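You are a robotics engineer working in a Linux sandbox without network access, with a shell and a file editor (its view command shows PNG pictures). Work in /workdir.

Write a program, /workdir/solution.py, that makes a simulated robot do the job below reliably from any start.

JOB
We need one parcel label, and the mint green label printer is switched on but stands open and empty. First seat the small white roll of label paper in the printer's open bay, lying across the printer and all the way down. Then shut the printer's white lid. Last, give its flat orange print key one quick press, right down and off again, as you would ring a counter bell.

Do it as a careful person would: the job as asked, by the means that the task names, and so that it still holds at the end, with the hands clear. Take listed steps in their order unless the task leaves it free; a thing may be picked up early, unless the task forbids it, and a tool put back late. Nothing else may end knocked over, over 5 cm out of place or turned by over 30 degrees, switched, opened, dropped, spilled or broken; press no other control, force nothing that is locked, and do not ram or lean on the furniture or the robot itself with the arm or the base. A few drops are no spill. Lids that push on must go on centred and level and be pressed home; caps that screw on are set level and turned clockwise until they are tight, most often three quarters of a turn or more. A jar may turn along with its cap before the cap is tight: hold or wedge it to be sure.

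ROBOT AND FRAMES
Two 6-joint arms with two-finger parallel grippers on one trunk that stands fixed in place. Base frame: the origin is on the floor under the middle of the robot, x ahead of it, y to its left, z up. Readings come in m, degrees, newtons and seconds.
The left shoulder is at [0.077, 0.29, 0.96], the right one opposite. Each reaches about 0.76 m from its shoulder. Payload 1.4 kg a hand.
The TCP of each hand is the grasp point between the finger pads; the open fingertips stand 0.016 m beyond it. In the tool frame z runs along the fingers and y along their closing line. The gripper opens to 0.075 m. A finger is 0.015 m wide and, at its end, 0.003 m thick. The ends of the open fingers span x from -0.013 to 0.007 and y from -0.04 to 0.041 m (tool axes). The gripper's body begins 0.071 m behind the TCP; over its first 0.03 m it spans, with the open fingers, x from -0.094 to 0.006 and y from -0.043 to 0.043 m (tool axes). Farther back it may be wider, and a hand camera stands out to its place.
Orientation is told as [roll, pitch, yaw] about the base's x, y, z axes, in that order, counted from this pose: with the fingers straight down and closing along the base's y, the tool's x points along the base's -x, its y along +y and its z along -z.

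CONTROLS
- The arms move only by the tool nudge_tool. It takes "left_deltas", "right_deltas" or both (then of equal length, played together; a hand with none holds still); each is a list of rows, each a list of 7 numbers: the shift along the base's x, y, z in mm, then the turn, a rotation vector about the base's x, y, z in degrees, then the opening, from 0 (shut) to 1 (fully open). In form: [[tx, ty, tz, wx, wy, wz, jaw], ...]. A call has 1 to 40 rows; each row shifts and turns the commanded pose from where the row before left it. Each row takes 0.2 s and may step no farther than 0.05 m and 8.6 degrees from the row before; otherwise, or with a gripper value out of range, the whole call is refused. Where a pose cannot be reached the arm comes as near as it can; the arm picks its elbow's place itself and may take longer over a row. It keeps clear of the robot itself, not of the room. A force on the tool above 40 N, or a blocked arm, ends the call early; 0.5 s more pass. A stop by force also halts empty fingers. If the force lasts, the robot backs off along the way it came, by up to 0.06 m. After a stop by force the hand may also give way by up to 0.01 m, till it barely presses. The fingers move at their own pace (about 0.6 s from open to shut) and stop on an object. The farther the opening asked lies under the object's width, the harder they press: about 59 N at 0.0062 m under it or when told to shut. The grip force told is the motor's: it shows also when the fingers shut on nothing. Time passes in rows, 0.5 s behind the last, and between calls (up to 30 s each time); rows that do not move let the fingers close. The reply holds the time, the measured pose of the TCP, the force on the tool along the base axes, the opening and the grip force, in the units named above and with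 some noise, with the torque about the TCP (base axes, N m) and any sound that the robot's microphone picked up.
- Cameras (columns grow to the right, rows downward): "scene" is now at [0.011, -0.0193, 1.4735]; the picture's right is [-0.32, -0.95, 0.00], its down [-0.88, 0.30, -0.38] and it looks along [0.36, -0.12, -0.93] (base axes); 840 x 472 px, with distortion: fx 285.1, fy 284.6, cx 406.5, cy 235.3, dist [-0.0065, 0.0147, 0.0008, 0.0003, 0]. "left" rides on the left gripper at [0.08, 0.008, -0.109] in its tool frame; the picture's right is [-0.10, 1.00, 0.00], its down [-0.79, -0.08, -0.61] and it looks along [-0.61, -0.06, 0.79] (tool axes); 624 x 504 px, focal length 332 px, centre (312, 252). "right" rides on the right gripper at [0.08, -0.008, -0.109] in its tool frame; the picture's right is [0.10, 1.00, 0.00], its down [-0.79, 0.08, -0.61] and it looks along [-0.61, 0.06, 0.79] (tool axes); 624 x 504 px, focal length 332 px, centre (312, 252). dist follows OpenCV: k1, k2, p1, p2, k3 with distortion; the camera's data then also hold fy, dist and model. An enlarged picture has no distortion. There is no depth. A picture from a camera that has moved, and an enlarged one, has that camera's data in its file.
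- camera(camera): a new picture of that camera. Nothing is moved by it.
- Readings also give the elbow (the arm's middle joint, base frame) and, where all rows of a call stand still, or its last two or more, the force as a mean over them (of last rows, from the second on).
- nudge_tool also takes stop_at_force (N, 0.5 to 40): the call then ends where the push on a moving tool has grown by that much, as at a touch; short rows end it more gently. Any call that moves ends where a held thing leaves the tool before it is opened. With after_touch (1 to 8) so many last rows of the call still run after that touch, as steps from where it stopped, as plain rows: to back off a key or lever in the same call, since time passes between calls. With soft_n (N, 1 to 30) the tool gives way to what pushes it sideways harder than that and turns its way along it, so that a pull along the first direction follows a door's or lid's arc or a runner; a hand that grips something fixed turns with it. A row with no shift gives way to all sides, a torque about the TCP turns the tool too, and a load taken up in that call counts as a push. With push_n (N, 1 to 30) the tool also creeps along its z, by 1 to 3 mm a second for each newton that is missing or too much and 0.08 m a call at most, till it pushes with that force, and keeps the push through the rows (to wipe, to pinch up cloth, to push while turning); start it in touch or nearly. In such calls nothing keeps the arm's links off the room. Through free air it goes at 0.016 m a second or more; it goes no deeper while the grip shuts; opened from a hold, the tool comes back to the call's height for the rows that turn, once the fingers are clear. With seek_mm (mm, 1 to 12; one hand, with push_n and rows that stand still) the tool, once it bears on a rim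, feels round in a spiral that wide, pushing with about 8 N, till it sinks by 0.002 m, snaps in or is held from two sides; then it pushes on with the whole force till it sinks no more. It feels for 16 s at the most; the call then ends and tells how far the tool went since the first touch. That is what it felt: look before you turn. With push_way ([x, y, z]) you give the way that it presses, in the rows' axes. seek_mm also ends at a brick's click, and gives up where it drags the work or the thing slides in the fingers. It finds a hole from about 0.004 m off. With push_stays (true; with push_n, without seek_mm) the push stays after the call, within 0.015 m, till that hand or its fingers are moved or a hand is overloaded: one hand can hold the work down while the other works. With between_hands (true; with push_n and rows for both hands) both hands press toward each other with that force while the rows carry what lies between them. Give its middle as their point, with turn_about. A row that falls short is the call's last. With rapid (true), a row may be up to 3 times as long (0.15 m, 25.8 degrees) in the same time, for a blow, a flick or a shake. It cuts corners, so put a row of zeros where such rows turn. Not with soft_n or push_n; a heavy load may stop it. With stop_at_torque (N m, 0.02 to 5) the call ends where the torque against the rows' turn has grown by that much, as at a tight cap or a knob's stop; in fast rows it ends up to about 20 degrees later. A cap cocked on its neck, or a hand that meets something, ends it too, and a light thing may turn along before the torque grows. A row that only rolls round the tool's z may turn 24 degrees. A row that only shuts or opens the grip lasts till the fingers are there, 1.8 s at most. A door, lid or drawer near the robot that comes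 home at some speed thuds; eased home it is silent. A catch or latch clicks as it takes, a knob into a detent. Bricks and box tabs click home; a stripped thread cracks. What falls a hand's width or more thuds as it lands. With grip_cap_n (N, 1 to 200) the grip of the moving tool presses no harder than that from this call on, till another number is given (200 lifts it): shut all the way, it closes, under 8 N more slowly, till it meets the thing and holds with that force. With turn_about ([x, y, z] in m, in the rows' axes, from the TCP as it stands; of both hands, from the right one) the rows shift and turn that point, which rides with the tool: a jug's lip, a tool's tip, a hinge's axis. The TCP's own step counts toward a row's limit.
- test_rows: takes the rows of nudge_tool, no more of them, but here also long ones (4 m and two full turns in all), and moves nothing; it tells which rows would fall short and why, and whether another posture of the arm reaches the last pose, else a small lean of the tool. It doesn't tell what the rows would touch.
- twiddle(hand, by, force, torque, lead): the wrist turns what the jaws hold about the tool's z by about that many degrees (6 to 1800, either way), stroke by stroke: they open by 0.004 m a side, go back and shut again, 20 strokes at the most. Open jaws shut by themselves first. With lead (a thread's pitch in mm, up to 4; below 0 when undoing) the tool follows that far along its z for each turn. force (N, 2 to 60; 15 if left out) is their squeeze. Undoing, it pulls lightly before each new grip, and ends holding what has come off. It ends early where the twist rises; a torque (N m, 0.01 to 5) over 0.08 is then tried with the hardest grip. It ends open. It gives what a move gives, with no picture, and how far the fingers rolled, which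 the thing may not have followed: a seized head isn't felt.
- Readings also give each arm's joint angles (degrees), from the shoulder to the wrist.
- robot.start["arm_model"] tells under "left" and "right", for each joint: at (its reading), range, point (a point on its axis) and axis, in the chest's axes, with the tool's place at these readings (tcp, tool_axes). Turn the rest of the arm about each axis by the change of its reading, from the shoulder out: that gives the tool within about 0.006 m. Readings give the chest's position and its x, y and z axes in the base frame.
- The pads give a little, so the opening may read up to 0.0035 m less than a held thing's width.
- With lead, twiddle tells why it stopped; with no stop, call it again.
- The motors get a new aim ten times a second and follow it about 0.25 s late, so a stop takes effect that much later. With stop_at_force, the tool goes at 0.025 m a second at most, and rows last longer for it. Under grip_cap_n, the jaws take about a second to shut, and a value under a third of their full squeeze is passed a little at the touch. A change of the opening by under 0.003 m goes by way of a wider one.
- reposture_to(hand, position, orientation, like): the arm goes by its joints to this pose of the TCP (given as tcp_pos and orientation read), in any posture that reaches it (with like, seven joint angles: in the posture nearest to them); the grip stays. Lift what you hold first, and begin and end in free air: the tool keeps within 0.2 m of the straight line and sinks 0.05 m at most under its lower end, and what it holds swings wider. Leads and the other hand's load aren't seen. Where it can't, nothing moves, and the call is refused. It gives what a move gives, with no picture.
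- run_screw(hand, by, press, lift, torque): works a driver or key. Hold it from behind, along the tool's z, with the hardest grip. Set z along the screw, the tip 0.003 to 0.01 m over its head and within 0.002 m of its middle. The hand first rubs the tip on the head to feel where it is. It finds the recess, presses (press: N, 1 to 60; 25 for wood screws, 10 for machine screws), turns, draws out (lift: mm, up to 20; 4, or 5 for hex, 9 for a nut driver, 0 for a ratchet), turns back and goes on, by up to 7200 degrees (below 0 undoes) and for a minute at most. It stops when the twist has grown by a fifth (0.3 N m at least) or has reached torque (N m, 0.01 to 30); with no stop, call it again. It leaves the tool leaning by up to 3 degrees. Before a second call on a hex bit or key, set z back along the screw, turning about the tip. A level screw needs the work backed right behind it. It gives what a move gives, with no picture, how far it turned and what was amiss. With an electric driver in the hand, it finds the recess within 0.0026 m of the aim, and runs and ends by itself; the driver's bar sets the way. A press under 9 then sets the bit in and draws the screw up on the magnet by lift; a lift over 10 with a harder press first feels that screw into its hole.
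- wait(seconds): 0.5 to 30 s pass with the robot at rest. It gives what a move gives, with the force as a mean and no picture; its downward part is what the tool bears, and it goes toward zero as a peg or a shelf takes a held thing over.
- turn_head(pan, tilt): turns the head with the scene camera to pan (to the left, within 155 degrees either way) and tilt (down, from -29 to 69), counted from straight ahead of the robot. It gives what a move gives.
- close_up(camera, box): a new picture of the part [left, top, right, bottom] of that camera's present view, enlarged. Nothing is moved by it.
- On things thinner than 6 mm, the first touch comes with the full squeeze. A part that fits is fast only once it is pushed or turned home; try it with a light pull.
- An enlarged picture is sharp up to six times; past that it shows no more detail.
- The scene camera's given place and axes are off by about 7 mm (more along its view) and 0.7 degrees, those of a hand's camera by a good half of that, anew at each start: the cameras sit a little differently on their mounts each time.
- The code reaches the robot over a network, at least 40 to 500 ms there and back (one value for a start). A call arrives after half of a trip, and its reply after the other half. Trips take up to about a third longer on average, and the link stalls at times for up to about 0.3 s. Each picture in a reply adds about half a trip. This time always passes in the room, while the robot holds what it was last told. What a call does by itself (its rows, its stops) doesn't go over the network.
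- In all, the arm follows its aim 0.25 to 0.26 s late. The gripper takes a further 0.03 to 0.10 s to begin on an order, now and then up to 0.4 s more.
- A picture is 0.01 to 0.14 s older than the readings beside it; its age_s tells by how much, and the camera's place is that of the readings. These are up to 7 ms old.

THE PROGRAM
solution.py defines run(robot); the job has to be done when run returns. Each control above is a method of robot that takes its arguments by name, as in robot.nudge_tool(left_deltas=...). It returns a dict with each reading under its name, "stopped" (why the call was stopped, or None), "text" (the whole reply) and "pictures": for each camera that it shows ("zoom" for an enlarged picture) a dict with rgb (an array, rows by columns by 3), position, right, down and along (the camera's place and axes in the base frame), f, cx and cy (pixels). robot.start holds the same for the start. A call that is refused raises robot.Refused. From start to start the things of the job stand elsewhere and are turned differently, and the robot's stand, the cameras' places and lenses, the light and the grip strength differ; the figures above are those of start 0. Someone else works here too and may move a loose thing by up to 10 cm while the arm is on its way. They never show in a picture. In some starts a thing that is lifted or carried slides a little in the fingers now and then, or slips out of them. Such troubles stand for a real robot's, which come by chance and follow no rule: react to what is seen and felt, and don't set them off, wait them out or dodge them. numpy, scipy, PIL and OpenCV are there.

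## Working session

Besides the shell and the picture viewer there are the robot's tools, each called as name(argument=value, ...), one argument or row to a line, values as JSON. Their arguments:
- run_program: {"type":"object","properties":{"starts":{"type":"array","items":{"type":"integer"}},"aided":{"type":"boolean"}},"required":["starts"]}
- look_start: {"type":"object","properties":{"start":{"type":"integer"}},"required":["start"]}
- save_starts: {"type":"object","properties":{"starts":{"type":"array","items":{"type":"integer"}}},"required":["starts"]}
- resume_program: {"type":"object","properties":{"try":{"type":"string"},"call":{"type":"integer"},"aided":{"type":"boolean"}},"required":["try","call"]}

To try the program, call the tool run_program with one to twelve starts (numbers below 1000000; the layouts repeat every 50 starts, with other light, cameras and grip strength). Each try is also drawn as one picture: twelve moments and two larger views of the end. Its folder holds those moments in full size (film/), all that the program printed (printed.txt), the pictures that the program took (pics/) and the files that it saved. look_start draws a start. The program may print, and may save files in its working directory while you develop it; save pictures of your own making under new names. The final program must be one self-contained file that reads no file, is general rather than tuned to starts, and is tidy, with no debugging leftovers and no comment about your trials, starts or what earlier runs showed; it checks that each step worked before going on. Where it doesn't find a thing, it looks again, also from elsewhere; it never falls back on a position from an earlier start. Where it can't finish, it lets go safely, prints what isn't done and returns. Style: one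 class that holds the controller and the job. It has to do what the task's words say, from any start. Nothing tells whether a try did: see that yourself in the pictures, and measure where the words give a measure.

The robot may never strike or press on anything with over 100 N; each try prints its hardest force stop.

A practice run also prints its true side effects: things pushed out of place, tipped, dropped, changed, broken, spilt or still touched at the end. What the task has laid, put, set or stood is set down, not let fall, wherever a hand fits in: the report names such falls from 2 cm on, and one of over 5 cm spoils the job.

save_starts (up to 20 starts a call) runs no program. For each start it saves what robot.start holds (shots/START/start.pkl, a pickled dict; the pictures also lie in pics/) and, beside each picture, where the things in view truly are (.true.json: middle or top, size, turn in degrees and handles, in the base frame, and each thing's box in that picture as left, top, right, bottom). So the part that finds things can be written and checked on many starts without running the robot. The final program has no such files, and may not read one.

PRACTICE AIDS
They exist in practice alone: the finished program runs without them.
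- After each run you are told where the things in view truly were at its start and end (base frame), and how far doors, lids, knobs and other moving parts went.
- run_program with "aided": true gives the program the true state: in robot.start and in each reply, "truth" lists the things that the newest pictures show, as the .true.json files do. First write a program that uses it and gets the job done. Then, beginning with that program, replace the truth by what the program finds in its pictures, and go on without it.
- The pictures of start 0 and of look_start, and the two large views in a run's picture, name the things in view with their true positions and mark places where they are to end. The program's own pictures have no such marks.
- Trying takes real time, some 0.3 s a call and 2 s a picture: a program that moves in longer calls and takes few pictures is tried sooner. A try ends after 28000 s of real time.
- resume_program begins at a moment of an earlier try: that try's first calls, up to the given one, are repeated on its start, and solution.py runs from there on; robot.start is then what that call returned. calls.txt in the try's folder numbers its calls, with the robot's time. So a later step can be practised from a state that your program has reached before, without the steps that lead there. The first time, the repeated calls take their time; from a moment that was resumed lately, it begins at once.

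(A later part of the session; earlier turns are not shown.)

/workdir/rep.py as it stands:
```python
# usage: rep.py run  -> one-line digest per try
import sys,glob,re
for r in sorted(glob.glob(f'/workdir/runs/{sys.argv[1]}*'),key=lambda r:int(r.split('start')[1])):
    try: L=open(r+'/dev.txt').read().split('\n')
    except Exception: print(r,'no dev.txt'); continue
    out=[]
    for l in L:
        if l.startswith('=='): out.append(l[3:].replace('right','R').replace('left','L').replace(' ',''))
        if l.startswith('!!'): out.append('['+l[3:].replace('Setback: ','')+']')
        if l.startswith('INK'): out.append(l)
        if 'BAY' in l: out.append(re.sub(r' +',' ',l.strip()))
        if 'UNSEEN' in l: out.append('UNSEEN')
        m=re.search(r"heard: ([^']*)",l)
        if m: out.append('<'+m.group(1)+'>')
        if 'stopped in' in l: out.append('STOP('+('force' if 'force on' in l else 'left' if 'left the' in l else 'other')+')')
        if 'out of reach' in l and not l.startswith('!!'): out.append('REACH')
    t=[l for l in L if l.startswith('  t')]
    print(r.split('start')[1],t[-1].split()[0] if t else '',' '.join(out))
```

```bash
cd /workdir; python3 rep.py 024
```

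```text
1 t144.1 pickR20 seatR BAY [-2.3 -1. 29.5] [-0.2 -0.1] True true [-2.2 -2.3 28. ] shut_lid <click> tap_key <click> peer_at INK 0.0196
3 t862.5 pickR35 [the roll is not where it was.] pickR35 seatR [the printer is not where it was.] peer_at BAY [-1.7 1.9 38.7] [-2.3 30.9] False true [-0.5 1.3 39. ] pickL25 BAY [-1.5 1.7 38.9] [-3.2 28.5] False true [-0.5 1.3 39. ] [the printer is not where it was.] peer_at BAY [-1.7 1.9 38.7] [-2.4 30.9] False true [-0.5 1.3 39. ] pickL25 BAY [-1.4 1.4 39.1] [-3.2 28.1] False true [-0.5 1.3 39. ] [the printer is not where it was.] peer_at BAY [-1.7 1.9 38.5] [-2.3 30.8] False true [-0.5 1.3 39. ] pickL25 BAY [-1.5 1.8 38.8] [-3. 28.5] False true [-0.5 1.3 39. ] [the printer is not where it was.] peer_at BAY [-1.7 1.9 38.8] [-2.3 30.9] False true [-0.5 1.3 39. ] pickL25 BAY [-1.5 2. 38.7] [-3. 28.9] False true [-0.5 1.3 39. ] [the printer is not where it was.] peer_at BAY [-1.7 1.9 38.7] [-2.2 30.9] False true [-0.5 1.3 39. ] pickL25 BAY [-1.5 1.8 38.8] [-3. 28.5] False true [-0.5 1.3 39. ] [the printer is not where it was.] peer_at BAY [-1.7 1.9 38.7] [-2.4 30.7] False true [-0.5 1.3 39. ] pickL25 BAY [-1.5 1.8 38.9] [-3. 28.5] False true [-0.5 1.3 39. ] [the printer is not where it was.] peer_at BAY [-1.7 1.9 38.8] [-2.3 30.8] False true [-0.5 1.3 39. ] pickL25 BAY [-1.4 1.7 38.9] [-3.3 28.5] False true [-0.5 1.3 39. ] [the printer is not where it was.] peer_at BAY [-1.7 1.9 38.7] [-2.3 31. ] False true [-0.5 1.3 39. ] pickL25 BAY [-1.5 2. 38.7] [-2.9 28.7] False true [-0.5 1.3 39. ] [the printer is not where it was.] peer_at BAY [-1.8 1.9 38.5] [-2.3 30.7] False true [-0.5 1.3 39. ] pickL25 BAY [-1.5 1.9 38.8] [-3. 28.6] False true [-0.5 1.3 39. ] [the printer is not where it was.] peer_at BAY [-1.7 1.9 38.7] [-2.3 31. ] False true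 [-0.5 1.3 39. ] pickL25 BAY [-1.5 1.9 38.8] [-3. 28.7] False true [-0.5 1.3 39. ] [the printer is not where it was.] peer_at BAY [-1.7 1.9 38.8] [-2.4 30.8] False true [-0.5 1.3 39. ] pickL25 BAY [-1.4 1.7 38.9] [-3.3 28.5] False true [-0.5 1.3 39. ] [the printer is not where it was.] peer_at BAY [-1.7 1.9 38.8] [-2.3 31. ] False true [-0.5 1.3 39. ] pickL25 BAY [-1.5 1.7 38.9] [-3.1 28.4] False true [-0.5 1.3 39. ] [the printer is not where it was.] peer_at BAY [-1.7 1.9 38.7] [-2.3 30.7] False true [-0.5 1.3 39. ] pickL25 BAY [-1.4 1.7 38.9] [-3.2 28.5] False true [-0.5 1.3 39. ] [the printer is not where it was.] peer_at BAY [-1.7 1.9 38.8] [-2.3 30.9] False true [-0.5 1.3 39. ] pickL25 BAY [-1.5 2.1 38.6] [-2.8 28.9] False true [-0.5 1.3 39. ] [the printer is not where it was.] peer_at BAY [-1.7 1.9 38.9] [-2.4 31. ] False true [-0.5 1.3 39. ] pickL25 BAY [-1.5 2. 38.7] [-2.9 28.8] False true [-0.5 1.3 39. ] [the printer is not where it was.] peer_at BAY [-1.7 1.9 38.6] [-2.4 30.8] False true [-0.5 1.3 39. ] pickL25 BAY [-1.5 1.8 38.8] [-3.1 28.6] False true [-0.5 1.3 39. ] [the printer is not where it was.] peer_at BAY [-1.7 1.9 38.8] [-2.2 31. ] False true [-0.5 1.3 39. ] pickL25 BAY [-1.5 1.8 38.8] [-3.1 28.6] False true [-0.5 1.3 39. ] BAY [-1.4 1. 39.4] [-3.2 27.7] False true [-0.5 1.3 39. ] lay_downL20 pickL20 seatL [the printer is not where it was.] [Not done: seat the roll.] [Not done: shut the lid.] [Not done: press the print key.]
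4 t200.3 pickL15 [the roll is not where it was.] pickL25 STOP(left) [the arm was stopped on its way.] pickL20 seatL BAY [-1.6 -0.3 29.2] [-0.2 -0.5] True true [-1. -0.3 28. ] shut_lid <click> tap_key <click> peer_at INK 0.0232
8 t148.3 pickL5 seatL [the printer is not where it was.] peer_at BAY [-1.2 -0. 28.4] [ 0.2 -1.3] True true [-0.6 -0.8 28. ] shut_lid <click> tap_key <click> peer_at INK 0.1497
```

```bash
cd /workdir; ls; wc -l p*_*.py; ls runs | tail -8
```

```text
ba.py
dbg.py
desk.py
dims.py
e1.py
e10.py
e11.py
e2.py
e3.py
e4.py
e5.py
e6.py
e7.py
e8.py
e9.py
ex_common.py
fd.pkl
fing.py
fing2.py
fits.pkl
fr.py
fr2.py
g1.py
g2.py
g3.py
g4.py
g5.py
k0.py
k1.py
lib.py
lv.py
mk.py
mkdev.sh
mont.py
p1_geo.py
p2_shapes.py
p3_vision.py
p4_arm.py
p5_plan.py
p6_job.py
p9_dev.py
pics
rep.py
rs.py
runs
shots
solution.py
start0
t1.py
t2.py
t3.py
t4.py
tab.py
v
   74 p1_geo.py
  132 p2_shapes.py
  306 p3_vision.py
  140 p4_arm.py
  207 p5_plan.py
  483 p6_job.py
   89 p9_dev.py
 1431 total
021_start27
021_start9
022_start9
023_start9
024_start1
024_start3
024_start4
024_start8
```

```bash
cd /workdir; cat p6_job.py
```

```text
# ---------------------------------------------------------------- the job

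PARKED = {hand: pose((0.25, 0.44 * side, 1.0), DOWN) for hand, side in SIDES.items()}
HEAD_SLACK = (0.02, 0.02, 0.012, 0.7, 0.7, 5)  # how far a thing may be from where a camera expects it
HAND_SLACK = (0.015, 0.015, 0.012, 4, 4, 5)
HEAD_TURNS = ((0, 55), (25, 62), (-25, 62))
ROUNDS = 20
GRIP_FORCE = 40
RELAY_COST, HALF_SWEEP_COST = 3, 7  # what it costs to lay the roll down on its way, or to shut the lid in two sweeps
JOINT_LAG = np.array([0.23, 0.7, 0.37, 0.28, 0.34, 0.28])  # how far friction keeps each joint behind its aim
# The rows of the tap, as the aim's height over the key and the newtons by which the soft joints lead beyond it.
TAP_DOWN = [(-0.0005, 0), (-0.002, 1), (-0.0025, 3), (-0.0025, 5.5)]
TAP_UP = [(0.005, 0), (0.025, 0)]


class Setback(Exception):
    """A step has not gone as planned; it may be tried again."""


def required(plan, complaint):
    if not plan.hand:
        raise Setback(complaint)
    return plan


class LabelJob:
    def __init__(self, robot):
        self.robot, self.reading = robot, robot.start
        self.aim = {hand: self.tool(hand) for hand in SIDES}
        self.opening = {hand: FULL_OPENING for hand in SIDES}
        self.mount, self.mount_match = {}, {hand: 0.0 for hand in SIDES}  # each hand's camera in the tool's frame
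        self.holder, self.grip = None, None  # the hand that holds the roll, and the roll's pose in its frame
        self.printer, self.lid = None, LID_OPEN  # as last seen, by whichever camera
        self.overview, self.desk_edge = None, np.inf  # the head's picture, and from where on there surely is desk
        self.relays, self.seated, self.tapped = 0, False, False

    # ------------------------------------------------------------ moving

    def tool(self, hand):
        angles = Rotation.from_euler("xyz", self.reading[f"{hand}_orientation"], degrees=True)
        return pose(self.reading[f"{hand}_tcp_pos"], angles.as_matrix() @ DOWN)

    def rows(self, hand, poses):
        rows = []
        for corner in poses:
            for target in between(self.aim[hand], corner, 0.049, 8.4):
                shift, spin = target[:3, 3] - self.aim[hand][:3, 3], turn_vector(target[:3, :3] @ self.aim[hand][:3, :3].T)
                rows.append([*(shift / MM).tolist(), *spin.tolist(), float(self.opening[hand] / FULL_OPENING)])
                self.aim[hand] = target
        return rows

    def follow(self, hand, poses, **options):
        """Aim the tool at these poses in turn."""
        rows = self.rows(hand, poses)
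        for first in range(0, len(rows), 40):
            self.reading = self.robot.nudge_tool(**{f"{hand}_deltas": rows[first:first + 40]}, **options)
            if self.reading["stopped"] or "out of reach" in self.reading["text"]:
                self.aim[hand] = self.tool(hand)
                raise Setback("the arm was stopped on its way")

    def come_to_rest(self, hand):
        for _ in range(4):
            before, self.reading = self.tool(hand), self.robot.wait(seconds=0.5)
            if gap(before, self.tool(hand))[0] < 0.0005:
                break

    def steer(self, hand, poses, free=True):
        """Lead the tool through the poses, each joint aimed ahead by its lag; tells by how much the last is missed.

        In free air the miss shows how the arm sags, which later moves then allow for.
        """
        way = joints_for(hand, np.concatenate([[self.tool(hand)], poses]))
        way[1:] += JOINT_LAG * np.clip(np.diff(way, axis=0) / 0.15, -1, 1)
        way = np.clip(eased(way), JOINT_LOW + 0.5, JOINT_HIGH - 0.5)
        self.follow(hand, tool_at(hand, way))
        if way[-12:, 2].min() < 42:  # an arm that is almost stretched out sways for a while
            self.come_to_rest(hand)
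        here, aim = self.tool(hand), self.aim[hand]
        miss, twist = here[:3, 3] - poses[-1][:3, 3], turn_vector(here[:3, :3] @ poses[-1][:3, :3].T)
        if free:
            self.aim[hand] = pose(aim[:3, 3] + 0.5 * np.clip(miss, -0.008, 0.008), turn(twist, 0.5) @ aim[:3, :3])
        return miss

    def move(self, hand, target):
        """Move straight to the target through free air."""
        return self.steer(hand, between(self.tool(hand), target, 0.012))

    def ease(self, hand, target):
        """Move slowly to a target at which the hand may meet something."""
        return self.steer(hand, between(self.tool(hand), target, 0.005), free=False)

    def settle(self, hand, target, tolerance):
        """Move straight to the target, and correct until the readings are within the tolerance of it."""
        for _ in range(4):
            if np.linalg.norm(self.move(hand, target) * (1, 1, 0.6)) < tolerance:
                break

    def set_opening(self, hand, opening, **options):
        self.opening[hand] = opening
        self.follow(hand, [self.aim[hand]], **options)

    def outline(self, hand):
        points = hand_points(max(self.opening[hand], self.reading[f"{hand}_opening"]))
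        return np.vstack([points, carry(self.grip, ROLL_POINTS)]) if hand == self.holder else points

    def travel(self, hand, goal):
        """Go round the printer to the goal, once the other hand is out of the way."""
        self.withdraw(other for other in SIDES if other != hand and gap(goal, PARKED[hand])[0] > 0.03)
        corners = route(hand, self.tool(hand), goal, self.outline(hand), self.printer, printer_boxes(self.lid))
        self.steer(hand, joint_way(hand, corners))

    def back_off(self, hand, distance=0.035):
        self.move(hand, backed(self.tool(hand), np.array([distance]))[0])

    def park_both(self):
        ways = {hand: joint_way(hand, joints_for(hand, np.array([self.aim[hand], PARKED[hand]]))) for hand in SIDES}
        count = max(map(len, ways.values()))
        self.reading = self.robot.nudge_tool(**{
            f"{hand}_deltas": self.rows(hand, list(way) + [way[-1]] * (count - len(way))) for hand, way in ways.items()})

    def withdraw(self, hands=SIDES):
        """Take the hands out of the work and out of the head's view."""
        self.has_roll()
        for hand in hands:
            if gap(self.tool(hand), PARKED[hand])[0] > 0.03:
                if self.tool(hand)[2, 3] < DESK_HEIGHT + 0.075:
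                    self.back_off(hand, 0.045)
                self.travel(hand, PARKED[hand])
            if hand != self.holder and self.opening[hand] != FULL_OPENING:
                self.set_opening(hand, FULL_OPENING)

    # ------------------------------------------------------------ looking with the head

    def head_views(self, turns=HEAD_TURNS):
        """Pictures of the desk, from one direction of the head after another."""
        for pan, tilt in turns:
            self.reading = self.robot.turn_head(pan=pan, tilt=tilt)
            yield make_view(self.robot.camera(camera="scene")["pictures"]["scene"])

    def zoom(self, view, point, half_height):
        pixel = project(view, point)[0]
        half = half_height * view.focal / np.linalg.norm(point - view.camera[:3, 3]) * np.array([1.6, 1])
        size = np.array(view.clear.shape[::-1])
        box = np.r_[np.clip(pixel - half, 0, size - 20), np.clip(pixel + half, 20, size)]
        return make_view(self.robot.close_up(camera="scene", box=box.round().astype(int).tolist())["pictures"]["zoom"])

    def survey(self):
        """Find the printer, and how far its lid is open."""
        for view in self.head_views():
            known = [] if self.printer is None else [carry(self.printer, np.array([[0.03, 0, 0.04]]))[0]]
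            for place in known + pale_patches(view, DESK_HEIGHT + 0.04, 0.004, 0.08)[:4]:
                close, shape = self.zoom(view, place, 0.15), printer_shape(self.lid)
                guesses = search(close, shape, pose((*place[:2], DESK_HEIGHT)), 0.2, 0.085, np.arange(0, 360, 6))
                fit = best_fit(close, shape, guesses, HEAD_SLACK)
                if fit.match > 0.45:
                    lid = lid_angle(close, fit.pose)
                    fit = refine(close, printer_shape(lid), fit.pose, HEAD_SLACK)
                    if fit.match > 0.65:
                        self.printer, self.lid, self.overview = pose(fit.pose[:3, 3], turn(Z, heading(fit.pose))), lid, view
                        self.desk_edge = min(self.desk_edge, solids(printer_boxes(None), self.printer)[0, :, 0].min() + 0.04)
                        return
        raise Setback("the printer is not to be seen")

    def spot_roll(self, view, enlarge):
        """The roll's pose if it lies on the desk in this picture, or else None."""
        printer = solids(printer_boxes(self.lid), self.printer)
        for place in pale_patches(masked(view, printer, 2), self.printer[2, 3] + ROLL_RADIUS, 0.0004, 0.004)[:5]:
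            close = masked(self.zoom(view, place, 0.1) if enlarge else view, printer, 3)
            guesses = search(close, roll_on_desk, pose(place), 0.06, 0.025, np.arange(0, 180, 8))
            fit = best_fit(close, roll_on_desk, guesses, (0.02, 0.02, 0.003, 0.01, 1, 8))
            if fit.match > 0.7 and fit.count > 45:
                self.desk_edge = min(self.desk_edge, fit.pose[0, 3] + 0.01)
                return fit.pose
        return None

    # ------------------------------------------------------------ looking with a hand

    def hand_view(self, hand):
        """A picture with the gripper masked. Wide open fingers in it show how the camera sits on its mount."""
        view = make_view(self.robot.camera(camera=hand)["pictures"][hand])
        opening, tool = self.reading[f"{hand}_opening"], self.tool(hand)
        mount = self.mount.setdefault(hand, inverse(tool) @ view.camera)
        if opening > 0.07:
            fit = refine(view._replace(camera=mount), finger_shape(opening), pose(), (0.003,) * 3 + (0.25,) * 3,
                         mount[:3, 3], (24, 16, 8, 4, 3))
            if fit.match > max(self.mount_match[hand], 0.6):
                self.mount[hand], self.mount_match[hand] = inverse(fit.pose) @ mount, fit.match
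        return masked(view._replace(camera=tool @ self.mount[hand]), [carry(tool, s) for s in hand_solids(opening)], 3)

    def see_printer(self, hand, view):
        shape, pivot = printer_shape(self.lid), self.tool(hand)[:3, 3]
        if hand == self.holder:
            view = masked(view, [carry(self.tool(hand) @ self.grip, ROLL_POINTS)], 6)
        fit = refine(view, shape, self.printer, HAND_SLACK, pivot)
        for rise in (0, 0.018, -0.018):
            if fit.match < 0.72:
                guesses = search(view, shape, shifted(self.printer, rise * Z), 0.15, 0.04, np.arange(-8, 9, 4))
                fit = best_fit(view, shape, [fit.pose] + guesses, HAND_SLACK, pivot)
        if fit.match < 0.6 or fit.count < 80:
            raise Setback("the printer is not where it was")
        self.printer = fit.pose

    def look(self, hand):
        """Measure where the printer is, and the roll if the hand holds it."""
        view = self.hand_view(hand)
        if hand == self.holder:
            self.see_grip(hand, view)
        self.see_printer(hand, view)
        return view

    def sight_printer(self, hand, tool):
        """Look at the printer from a safe distance, with the hand held about as at this pose."""
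        self.travel(hand, standoff(hand, tool, self.outline(hand), self.printer, self.lid))
        self.look(hand)

    def peer_at(self, point, hands=SIDES):
        """A hand's picture from above of a point in the printer's frame, or None if that is out of reach."""
        plan = best_plan(plan_look, hands, carry(self.printer, point[None])[0], self.printer, self.lid)
        if not plan.hand:
            return None
        self.travel(plan.hand, plan.pose)
        return self.look(plan.hand)

    def see_roll(self, view, guess):
        """The pose of the roll that lies on the desk near the guess."""
        guess = pose(guess[:3, 3], turn(Z, heading(guess)))
        guesses = search(view, roll_on_desk, guess, 0.06, 0.04, np.arange(-12, 13, 6))
        fit = best_fit(view, roll_on_desk, guesses, (0.02, 0.02, 0.01, 0.01, 4, 8))
        if fit.match < 0.65:
            raise Setback("the roll is not where it was")
        return fit.pose

    def see_roll_in_bay(self, view):
        """The roll's pose if it lies in the bay in any way, or else None; notes whether it is seated."""
        shape, slack = roll_by_printer(self.printer, self.lid), (0.004, 0.004, 0.002, 0.01, 5, 6)
        fit = best_fit(view, shape, self.printer @ RESTING_POSES, slack)
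        self.seated = fit.match > 0.7 and is_seated(inverse(self.printer) @ fit.pose)
        return fit.pose if fit.match > 0.7 else None

    def has_roll(self):
        """Whether the fingers still span the roll; what they hold in any other way they let go of."""
        if self.holder and not 0.024 < self.reading[f"{self.holder}_opening"] < 0.035:
            hand, self.holder = self.holder, None
            width = self.reading[f"{hand}_opening"]
            if width > 0.003:
                self.set_opening(hand, min(width + 0.008, FULL_OPENING))
        return self.holder is not None

    def see_grip(self, hand, view):
        """Measure how the roll sits in the fingers, where it may have slid; tells whether it showed."""
        if not self.has_roll():
            raise Setback("the roll is not between the fingers")
        tool, view = self.tool(hand), view._replace(clear=np.ones_like(view.clear))
        shape, slack = roll_by_printer(self.printer, self.lid), (0.008, 0.0007, 0.008, 0.01, 10, 1.5)
        fit = refine(view, shape, tool @ self.grip, slack)
        for along, tilts in (((-0.007, 0, 0.007), (-20, 0, 20)), ((-0.02, -0.01, 0, 0.01, 0.02), (-40, -15, 15, 40))):
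            if fit.match < 0.85:
                along, down, tilt = combinations(along, (-0.005, 0, 0.006, 0.012), tilts)
                slid = pose(np.outer(along, X) + np.outer(down, Z), turn(Y, tilt))
                fit = best_fit(view, shape, [fit.pose, *(tool @ self.grip @ slid)], slack)
        if fit.match > 0.7:
            self.grip = inverse(tool) @ fit.pose
        return fit.match > 0.7

    # ------------------------------------------------------------ the roll

    def find_roll(self):
        """Look for the roll on the desk, in the bay, behind the printer and off to the sides."""
        roll = self.spot_roll(self.overview, enlarge=True)
        behind = turn(Z, (0, 60, -60)) @ (self.printer[:3, :3].T @ unit(self.printer[:3, 3] * (1, 1, 0)))
        for point in (SEAT, *(0.03 * X + 0.11 * behind)):
            view = self.peer_at(point) if roll is None else None
            if view is not None:
                roll = self.see_roll_in_bay(view) if point is SEAT else None
                roll = self.spot_roll(view, enlarge=False) if roll is None else roll
        if roll is None:
            self.withdraw()
            rolls = (self.spot_roll(view, enlarge=True) for view in self.head_views(HEAD_TURNS[::-1]))
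            roll = next((roll for roll in rolls if roll is not None), None)
        if roll is None:
            raise Setback("the roll is not to be seen")
        return roll

    def load_roll(self):
        """Bring the roll into the bay, or else nearer to it if no hand can both take it and seat it."""
        seatings = {(hand, slant): plan_seating(hand, grip_for(slant, GRIP_DEPTHS[0]), self.printer).cost
                    for hand in SIDES for slant in SLANTS}
        easiest = min(seatings, key=seatings.get)
        if seatings[easiest] == np.inf:
            raise Setback("the bay is out of reach")
        bearable = seatings[easiest] + RELAY_COST * (1 + self.relays) ** 2
        if not self.holder:
            roll = self.find_roll()
            if self.seated:
                return
            picks = {way: plan_pick(*way, roll, self.printer, self.lid).cost for way in seatings}
            way = min(seatings, key=lambda way: picks[way] + seatings[way])
            if seatings[way] > bearable or picks[way] > min(picks.values()) + RELAY_COST * (2 + self.relays):
                way = min(picks, key=lambda way: picks[way] + abs(way[1] - 10) / 20)
            self.pick(*way, roll)
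        if plan_seating(self.holder, self.grip, self.printer).cost < bearable + 2:
            self.seat(self.holder)
        else:
            self.relays += 1
            self.lay_down(*easiest)

    def pick(self, hand, slant, roll):
        def planned():
            return required(plan_pick(hand, slant, roll, self.printer, self.lid), "the roll cannot be grasped where it lies")

        from_bay = in_bay(roll, self.printer)
        self.travel(hand, backed(planned().pose, PICK_LOOKS)[0])
        for distance in (PICK_LOOKS[1], 0):
            if from_bay:
                roll = self.see_roll_in_bay(self.look(hand))
                if roll is None or self.seated:
                    raise Setback("the roll does not lie as it seemed to")
            else:
                before, roll = roll, self.see_roll(self.hand_view(hand), roll)
                self.printer = shifted(self.printer, roll[:3, 3] - before[:3, 3])
            plan, self.opening[hand] = planned(), pick_opening(roll, self.printer)
            self.settle(hand, backed(plan.pose, [distance])[0], 0.0025)
        self.set_opening(hand, 0, grip_cap_n=GRIP_FORCE)
        self.holder, self.grip = hand, plan.grip
        if not self.has_roll():
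            raise Setback("the fingers have missed the roll")
        self.back_off(hand, 0.035)
        if not self.see_grip(hand, self.hand_view(hand)):
            self.ease(hand, plan.pose)
            self.let_go(hand)
            raise Setback("the roll sits badly in the fingers")

    def let_go(self, hand):
        self.holder = None
        self.set_opening(hand, RELEASE_OPENING)
        self.back_off(hand)

    def lay_down(self, taker, slant):
        """Set the roll on the desk, where the taker can grasp it with its fingers slanted so."""
        hand, spots = self.holder, free_spots(self.overview, self.desk_edge, self.printer[2, 3])
        plan = required(plan_laying(hand, self.grip, spots, taker, slant, self.printer, self.lid),
                        "there is no place to lay the roll")
        self.travel(hand, shifted(plan.pose, 0.03 * Z) @ inverse(self.grip))
        self.see_grip(hand, self.hand_view(hand))
        for height in np.arange(0.008, -0.035, -0.007):
            if self.ease(hand, shifted(plan.pose, height * Z) @ inverse(self.grip))[2] > 0.006:
                break
        self.let_go(hand)

    def seat(self, hand):
        def above(height):
            return self.printer @ shifted(plan.pose, height * Z + aside * Y) @ inverse(self.grip)

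        def offset():
            self.look(hand)
            return (inverse(self.printer) @ self.tool(hand) @ self.grip - plan.pose)[:3, 3]

        plan, aside = plan_seating(hand, self.grip, self.printer), 0.0
        self.sight_printer(hand, above(SEAT_LOOKS[0]))
        for _ in range(4):
            plan = required(plan_seating(hand, self.grip, self.printer), "the bay is out of reach")
            hover = max(SEAT_LOOKS[1] - (plan.pose[2, 3] - SEAT[2]), 0)
            self.travel(hand, above(hover + 0.02))
            for _ in range(6):
                if (np.abs(offset() - hover * Z - aside * Y) < (0.002, 0.0009, 0.003)).all():
                    break
                self.move(hand, above(hover))
            self.ease(hand, above(max(hover - 0.012, 0)))
            off = offset()
            if off[2] < max(hover - 0.012, 0) + 0.004:
                break
            aside -= 0.001 * np.sign(off[1])
        else:
            raise Setback("the roll does not go in between its guides")
        aside = 0.0
        self.ease(hand, above(-0.001))
        offset()
        self.let_go(hand)
        self.see_roll_in_bay(self.look(hand))
        if not self.seated:
            raise Setback("the roll has not settled in its seat")

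    # ------------------------------------------------------------ the lid and the key

    def plan_sweep(self, hands):
        """A sweep that shuts the lid, or one that brings it half way where the whole is much harder."""
        whole = best_plan(plan_push, hands, self.printer, self.lid, 0)
        if self.lid > 70 and whole.cost > HALF_SWEEP_COST:
            half = best_plan(plan_push, hands, self.printer, self.lid, 50, limit=min(whole.cost - HALF_SWEEP_COST, 40))
            whole = half if half.hand else whole
        return required(whole, "the lid is out of reach")

    def shut_lid(self):
        plan = self.plan_sweep(SIDES)
        hand = plan.hand
        self.sight_printer(hand, self.printer @ tip_at((0.02, 0, 0.1), plan.pose[0, :3, :3]))
        plan = self.plan_sweep([hand])
        way = self.printer @ np.concatenate([plan.pose, [shifted(plan.pose[-1], -0.004 * Z)]])
        self.set_opening(hand, 0)
        self.travel(hand, way[0])
        self.move(hand, way[1])
        self.lid = lid_limit(carry(plan.pose[-1], hand_points(0))).clip(0, self.lid)
        steps = [0.01] * (len(way) - 4) + [0.005] * 2
        self.steer(hand, np.concatenate([between(*leg) for leg in zip(way[1:], way[2:], steps)]), free=False)
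        self.back_off(hand)

    def tap_key(self):
        def above(height):
            return self.printer @ shifted(plan.pose, height * Z)

        def height():
            return carry(inverse(self.printer) @ self.tool(hand), hand_points(0))[:, 2].min() - KEY[2]

        plan = required(best_plan(plan_tap, SIDES, self.printer), "the print key is out of reach")
        hand = plan.hand
        self.sight_printer(hand, above(TAP_LOOKS[0]))
        plan = required(plan_tap(hand, self.printer), "the print key is out of reach")
        self.set_opening(hand, 0)
        self.travel(hand, above(TAP_LOOKS[0]))
        self.look(hand)
        for _ in range(4):
            self.move(hand, above(2 * TAP_LOOKS[1]))
            self.move(hand, above(TAP_LOOKS[1]))
            self.look(hand)
            if np.linalg.norm((inverse(self.printer) @ self.tool(hand) - plan.pose)[:2, 3]) < 0.004:
                break
        else:
            raise Setback("the fingers do not come to rest over the print key")
        try:
            for _ in range(6):
                if height() > 0.004 and not self.tapped:
                    self.press(hand, [(-min(height() - 0.0025, 0.005), 0)])
            self.press(hand, TAP_UP if self.tapped else TAP_DOWN + TAP_UP, max(height(), 0))
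        finally:
            self.move(hand, above(TAP_LOOKS[0]))
        if not self.tapped:
            raise Setback("the print key has not clicked")
        view = self.peer_at(TRAY, [hand])
        if view is not None and inked_share(view, self.printer) < 0.005:
            print("The print key has clicked, but no label is to be seen on the tray.")

    def press(self, hand, stroke, drop=0.0):
        """Play rows of height and force, counted from this far below the present aim, and listen for the key."""
        heights, forces = np.transpose(stroke)
        leads = np.outer(forces, np.degrees(levers(hand, self.tool(hand)) / JOINT_STIFFNESS))
        try:
            self.follow(hand, tool_at(hand, joints_for(hand, lifted(self.aim[hand], heights - drop)) + leads))
        finally:
            self.tapped = self.tapped or "click" in self.reading["text"]

    # ------------------------------------------------------------ the whole

    def left_to_do(self):
        steps = ((self.seated, "seat the roll", self.load_roll), (self.lid < 4, "shut the lid", self.shut_lid),
                 (self.tapped, "press the print key", self.tap_key))
        return [(name, step) for done, name, step in steps if not done]

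    def attempt(self, step):
        try:
            step()
        except (Setback, self.robot.Refused) as setback:
            print(f"Setback: {setback}.")

    def next_step(self):
        self.withdraw()
        self.survey()
        for _, step in self.left_to_do()[:1]:
            step()

    def run(self):
        self.park_both()
        for _ in range(ROUNDS):
            if not self.tapped:
                self.attempt(self.next_step)
        if self.has_roll():
            self.attempt(lambda: self.lay_down(self.holder, 10))
        self.attempt(self.withdraw)
        for name, _ in self.left_to_do():
            print(f"Not done: {name}.")


def run(robot):
    LabelJob(robot).run()
```

```bash
cd /workdir; cat p1_geo.py p2_shapes.py
```

```text
"""Load a label roll into a label printer, shut its lid and tap its print key.

Lengths are in metres (shape tables in millimetres) and angles in degrees. A pose is a 4 x 4 matrix.
The printer's frame lies on the desk under the middle of the bay, x toward the output tray, z up.
The roll's frame lies in its middle, x along its axis.
"""
from collections import namedtuple

import cv2
import numpy as np
from scipy.spatial.transform import Rotation

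MM = 0.001
X, Y, Z = np.eye(3)
DOWN = np.diag([-1.0, 1.0, -1.0])  # the tool's axes with the fingers straight down


# ---------------------------------------------------------------- geometry

def turn(axis, degrees):
    vectors = np.multiply.outer(degrees, axis)
    return Rotation.from_rotvec(vectors.reshape(-1, 3), degrees=True).as_matrix().reshape(vectors.shape + (3,))


def turn_vector(rotation):
    return Rotation.from_matrix(rotation).as_rotvec(degrees=True)


def pose(position=(0, 0, 0), rotation=np.eye(3)):
    position, rotation = np.asarray(position, float), np.asarray(rotation, float)
    result = np.zeros(np.broadcast_shapes(position.shape[:-1], rotation.shape[:-2]) + (4, 4))
    result[..., :3, :3], result[..., :3, 3], result[..., 3, 3] = rotation, position, 1
    return result


def inverse(frame):
    return np.linalg.inv(frame)


def carry(frame, points):
    """Points given in a frame, as seen from outside it."""
    return points @ np.swapaxes(frame[..., :3, :3], -1, -2) + frame[..., None, :3, 3]


def shifted(frame, shift):
    return pose(frame[..., :3, 3] + shift, frame[..., :3, :3])


def unit(vectors):
    return vectors / (np.linalg.norm(vectors, axis=-1, keepdims=True) + 1e-12)


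def heading(frame):
    return np.degrees(np.arctan2(frame[1, 0], frame[0, 0]))


def gap(a, b):
    """Distance and angle between two poses."""
    return np.linalg.norm(a[:3, 3] - b[:3, 3]), np.linalg.norm(turn_vector(a[:3, :3] @ b[:3, :3].T))


def combinations(*choices):
    return [axis.ravel() for axis in np.meshgrid(*choices, indexing="ij")]


def between(a, b, step=0.03, degrees=7.0):
    """Poses on the straight way from a to b, b included."""
    distance, angle = gap(a, b)
    count = int(np.ceil(max(distance / step, angle / degrees, 1e-6)))
    share = np.arange(1, count + 1) / count
    spin = turn_vector(b[:3, :3] @ a[:3, :3].T)
    return pose(a[:3, 3] + np.outer(share, b[:3, 3] - a[:3, 3]), turn(spin, share) @ a[:3, :3])


# ---------------------------------------------------------------- shapes

WOOD, MINT, WHITE = (125, 85, 55), (180, 210, 190), (225, 220, 212)
ORANGE, GREY, BLACK = (235, 140, 110), (85, 85, 90), (35, 35, 35)

DESK_HEIGHT = 0.75
ROLL_RADIUS, ROLL_HALF_LENGTH, CORE_RADIUS = 0.0155, 0.026, 0.0055
ROLL_WRAP = 0.0002  # the outermost turn of paper
HINGE = np.array([-44, 0, 54]) * MM
LID_OPEN = 105.0

# Boxes as x from, x to, y from, y to, z from, z to, edge radius, colour.
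BODY_BOXES = [
    (-43, 107, -50, 50, 1.5, 12, 2, MINT),  # base
    (37, 107, -50, 50, 12, 58, 3, MINT),  # print head
    (-43, 37, 45, 50, 12, 48, 1, MINT),  # walls of the bay
    (-43, 37, -50, -45, 12, 48, 1, MINT),
    (-43, -39, -45, 45, 12, 48, 1, MINT),
    (-28, 28, 29, 33, 12, 36, 1, WHITE),  # guides for the roll's ends
    (-28, 28, -33, -29, 12, 36, 1, WHITE),
    (12, 16, -29, 29, 12, 15, 0.5, WHITE),  # rails on the bay's floor
    (-16, -12, -29, 29, 12, 15, 0.5, WHITE),
    (66, 88, 17, 39, 60, 66.5, 2, ORANGE),  # print key
    (56, 68, -18, -6, 58, 68, 2, GREY),  # power switch
    (107, 157, -36, 36, 1.5, 5, 0.5, WHITE),  # output tray
    (156, 160, -36, 36, 1.5, 8.5, 1, WHITE),
]
LID_BOXES = [(1.5, 80.5, -50, 50, -5, 0, 1.5, WHITE), (73, 78.5, -15, 15, 0, 16, 1.5, WHITE)]  # plate and tab

# A finger in the tool's frame, y counted from its pad: its outline as the hand's camera sees it,
# and its cross sections as z, x from, x to, thickness.
FINGER_OUTLINE = np.array([
    (-43.8, 1.4, -30), (-34.9, 0.8, -20), (-17.5, -0.3, 0), (-10.4, -0.3, 8), (-4.8, 0, 16), (4.2, 0, 16),
    (7.3, 1.5, 16), (7.9, 4, 0), (7.2, 6.2, -10), (8.4, 8.6, -20), (8.4, 17.1, -40)]) * MM
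FINGER_SECTIONS = np.array([
    (-71, -90, 8, 27), (-60, -82, 8, 26), (-40, -52, 8, 17), (-20, -35, 8, 8.6), (0, -17.5, 8, 4), (16, -4.5, 7, 2.5)]) * MM
FINGERTIP = np.array([1.5, 0, 16]) * MM
HAND_CAMERA = np.array([80, 0, -109]) * MM
FULL_OPENING = 0.075

Boxes = namedtuple("Boxes", "frames halves radii colours")


def lid_frame(angle):
    return pose(HINGE, turn(-Y, angle))


def printer_boxes(lid_angle, backing=0.0):
    """The printer with its lid at this angle (None: no lid), the lid made thicker at its back by backing."""
    rows = [(pose(), box) for box in BODY_BOXES]
    if lid_angle is not None:
        rows += [(lid_frame(lid_angle), box[:5] + (box[5] + backing / MM,) + box[6:]) for box in LID_BOXES]
    spans = np.array([box[:6] for _, box in rows], float).reshape(-1, 3, 2) * MM
    frames = np.array([frame for frame, _ in rows]) @ pose(spans.mean(2))
    return Boxes(frames, np.diff(spans)[..., 0] / 2, np.array([box[6] for _, box in rows]) * MM,
                 np.array([box[7] for _, box in rows], float))


def cast(boxes, eye, rays):
    """For each ray: the distance to the first box that it meets (or inf), that box and the face's normal."""
    axes = boxes.frames[:, :3, :3]
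    start = np.einsum("bi,bij->bj", eye - boxes.frames[:, :3, 3], axes)
    way = rays @ axes + 1e-12
    middle, spread = -start[:, None] / way, boxes.halves[:, None] / np.abs(way)
    enter, leave = middle - spread, (middle + spread).min(2)
    reach = enter.max(2)
    reach[(reach > leave) | (reach < 0)] = np.inf
    box, ray = reach.argmin(0), np.arange(len(rays))
    face = enter[box, ray].argmax(1)
    return reach[box, ray], box, -np.sign(way[box, ray, face])[:, None] * axes[box, :, face]


def distance_to(boxes, points):
    """Signed distance of each point from the nearest box."""
    axes = boxes.frames[:, :3, :3].astype(np.float32)
    local = (points - boxes.frames[:, None, :3, 3]).astype(np.float32) @ axes
    beyond = np.abs(local) - (boxes.halves - boxes.radii[:, None])[:, None].astype(np.float32)
    outside = np.sqrt((np.maximum(beyond, 0) ** 2).sum(2))
    return (outside + np.minimum(beyond.max(2), 0) - boxes.radii[:, None]).min(0)


def solids(boxes, frame):
    """The corners of each box, for a printer at this pose."""
    signs = np.column_stack(combinations(*[(-1, 1)] * 3))
    return carry(frame @ boxes.frames, signs * boxes.halves[:, None])


def shell(low, high, spacing):
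    """Points on the faces of a box given in millimetres."""
    ticks = [np.linspace(a, b, int(np.ceil((b - a) / spacing)) + 1) for a, b in zip(low, high)]
    grid = np.stack(np.meshgrid(*ticks), -1).reshape(-1, 3)
    return grid[((grid == low) | (grid == high)).any(1)] * MM


def tube(centre, axis, radius, half_length, rings):
    """Points on a cylinder's mantle."""
    ring = turn(axis, np.arange(0, 360, 22.5)) @ (radius * Y)
    return (centre + ring + np.linspace(-half_length, half_length, rings)[:, None, None] * axis).reshape(-1, 3)


ROLL_POINTS = tube(np.zeros(3), X, ROLL_RADIUS, ROLL_HALF_LENGTH, 5)


def finger_slices(opening, side):
    """A finger as cross sections of points, from its root to its end."""
    slices = []
    for z in np.r_[-71:-20:8.5, -20:17:4.5] * MM:
        low, high, thickness = (np.interp(z, FINGER_SECTIONS[:, 0], column) for column in FINGER_SECTIONS.T[1:])
        xs = np.linspace(low, high, int((high - low) / 0.01) + 2)
        slices.append(np.array([(x, opening / 2 + thickness, z) for x in xs] + [(x, opening / 2, z) for x in (low, high)])
                      * (1, side, 1))
    return slices


def hand_points(opening):
    """Points on the fingers, the gripper's body, the wrist and the hand's camera, in the tool's frame."""
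    fingers = finger_slices(opening, 1) + finger_slices(opening, -1)
    return np.vstack(fingers + [
        shell((-94, -43, -95), (6, 43, -71), 15), shell((62, -26, -140), (108, 26, -92), 25),
        shell((-10, -8, -130), (62, 8, -115), 18), tube(np.array([-44, 0, -130]) * MM, Z, 0.031, 0.025, 3),
        tube(np.array([-44, 0, -220]) * MM, Z, 0.055, 0.05, 4)])


def hand_solids(opening):
    """Convex pieces of the gripper that its own camera sees."""
    solids = [shell((-94, -50, -90), (4, 50, -68), 200)]
    for side in (1, -1):
        slices = finger_slices(opening, side)
        solids += [np.vstack(pair) for pair in zip(slices, slices[1:])]
    return solids
```

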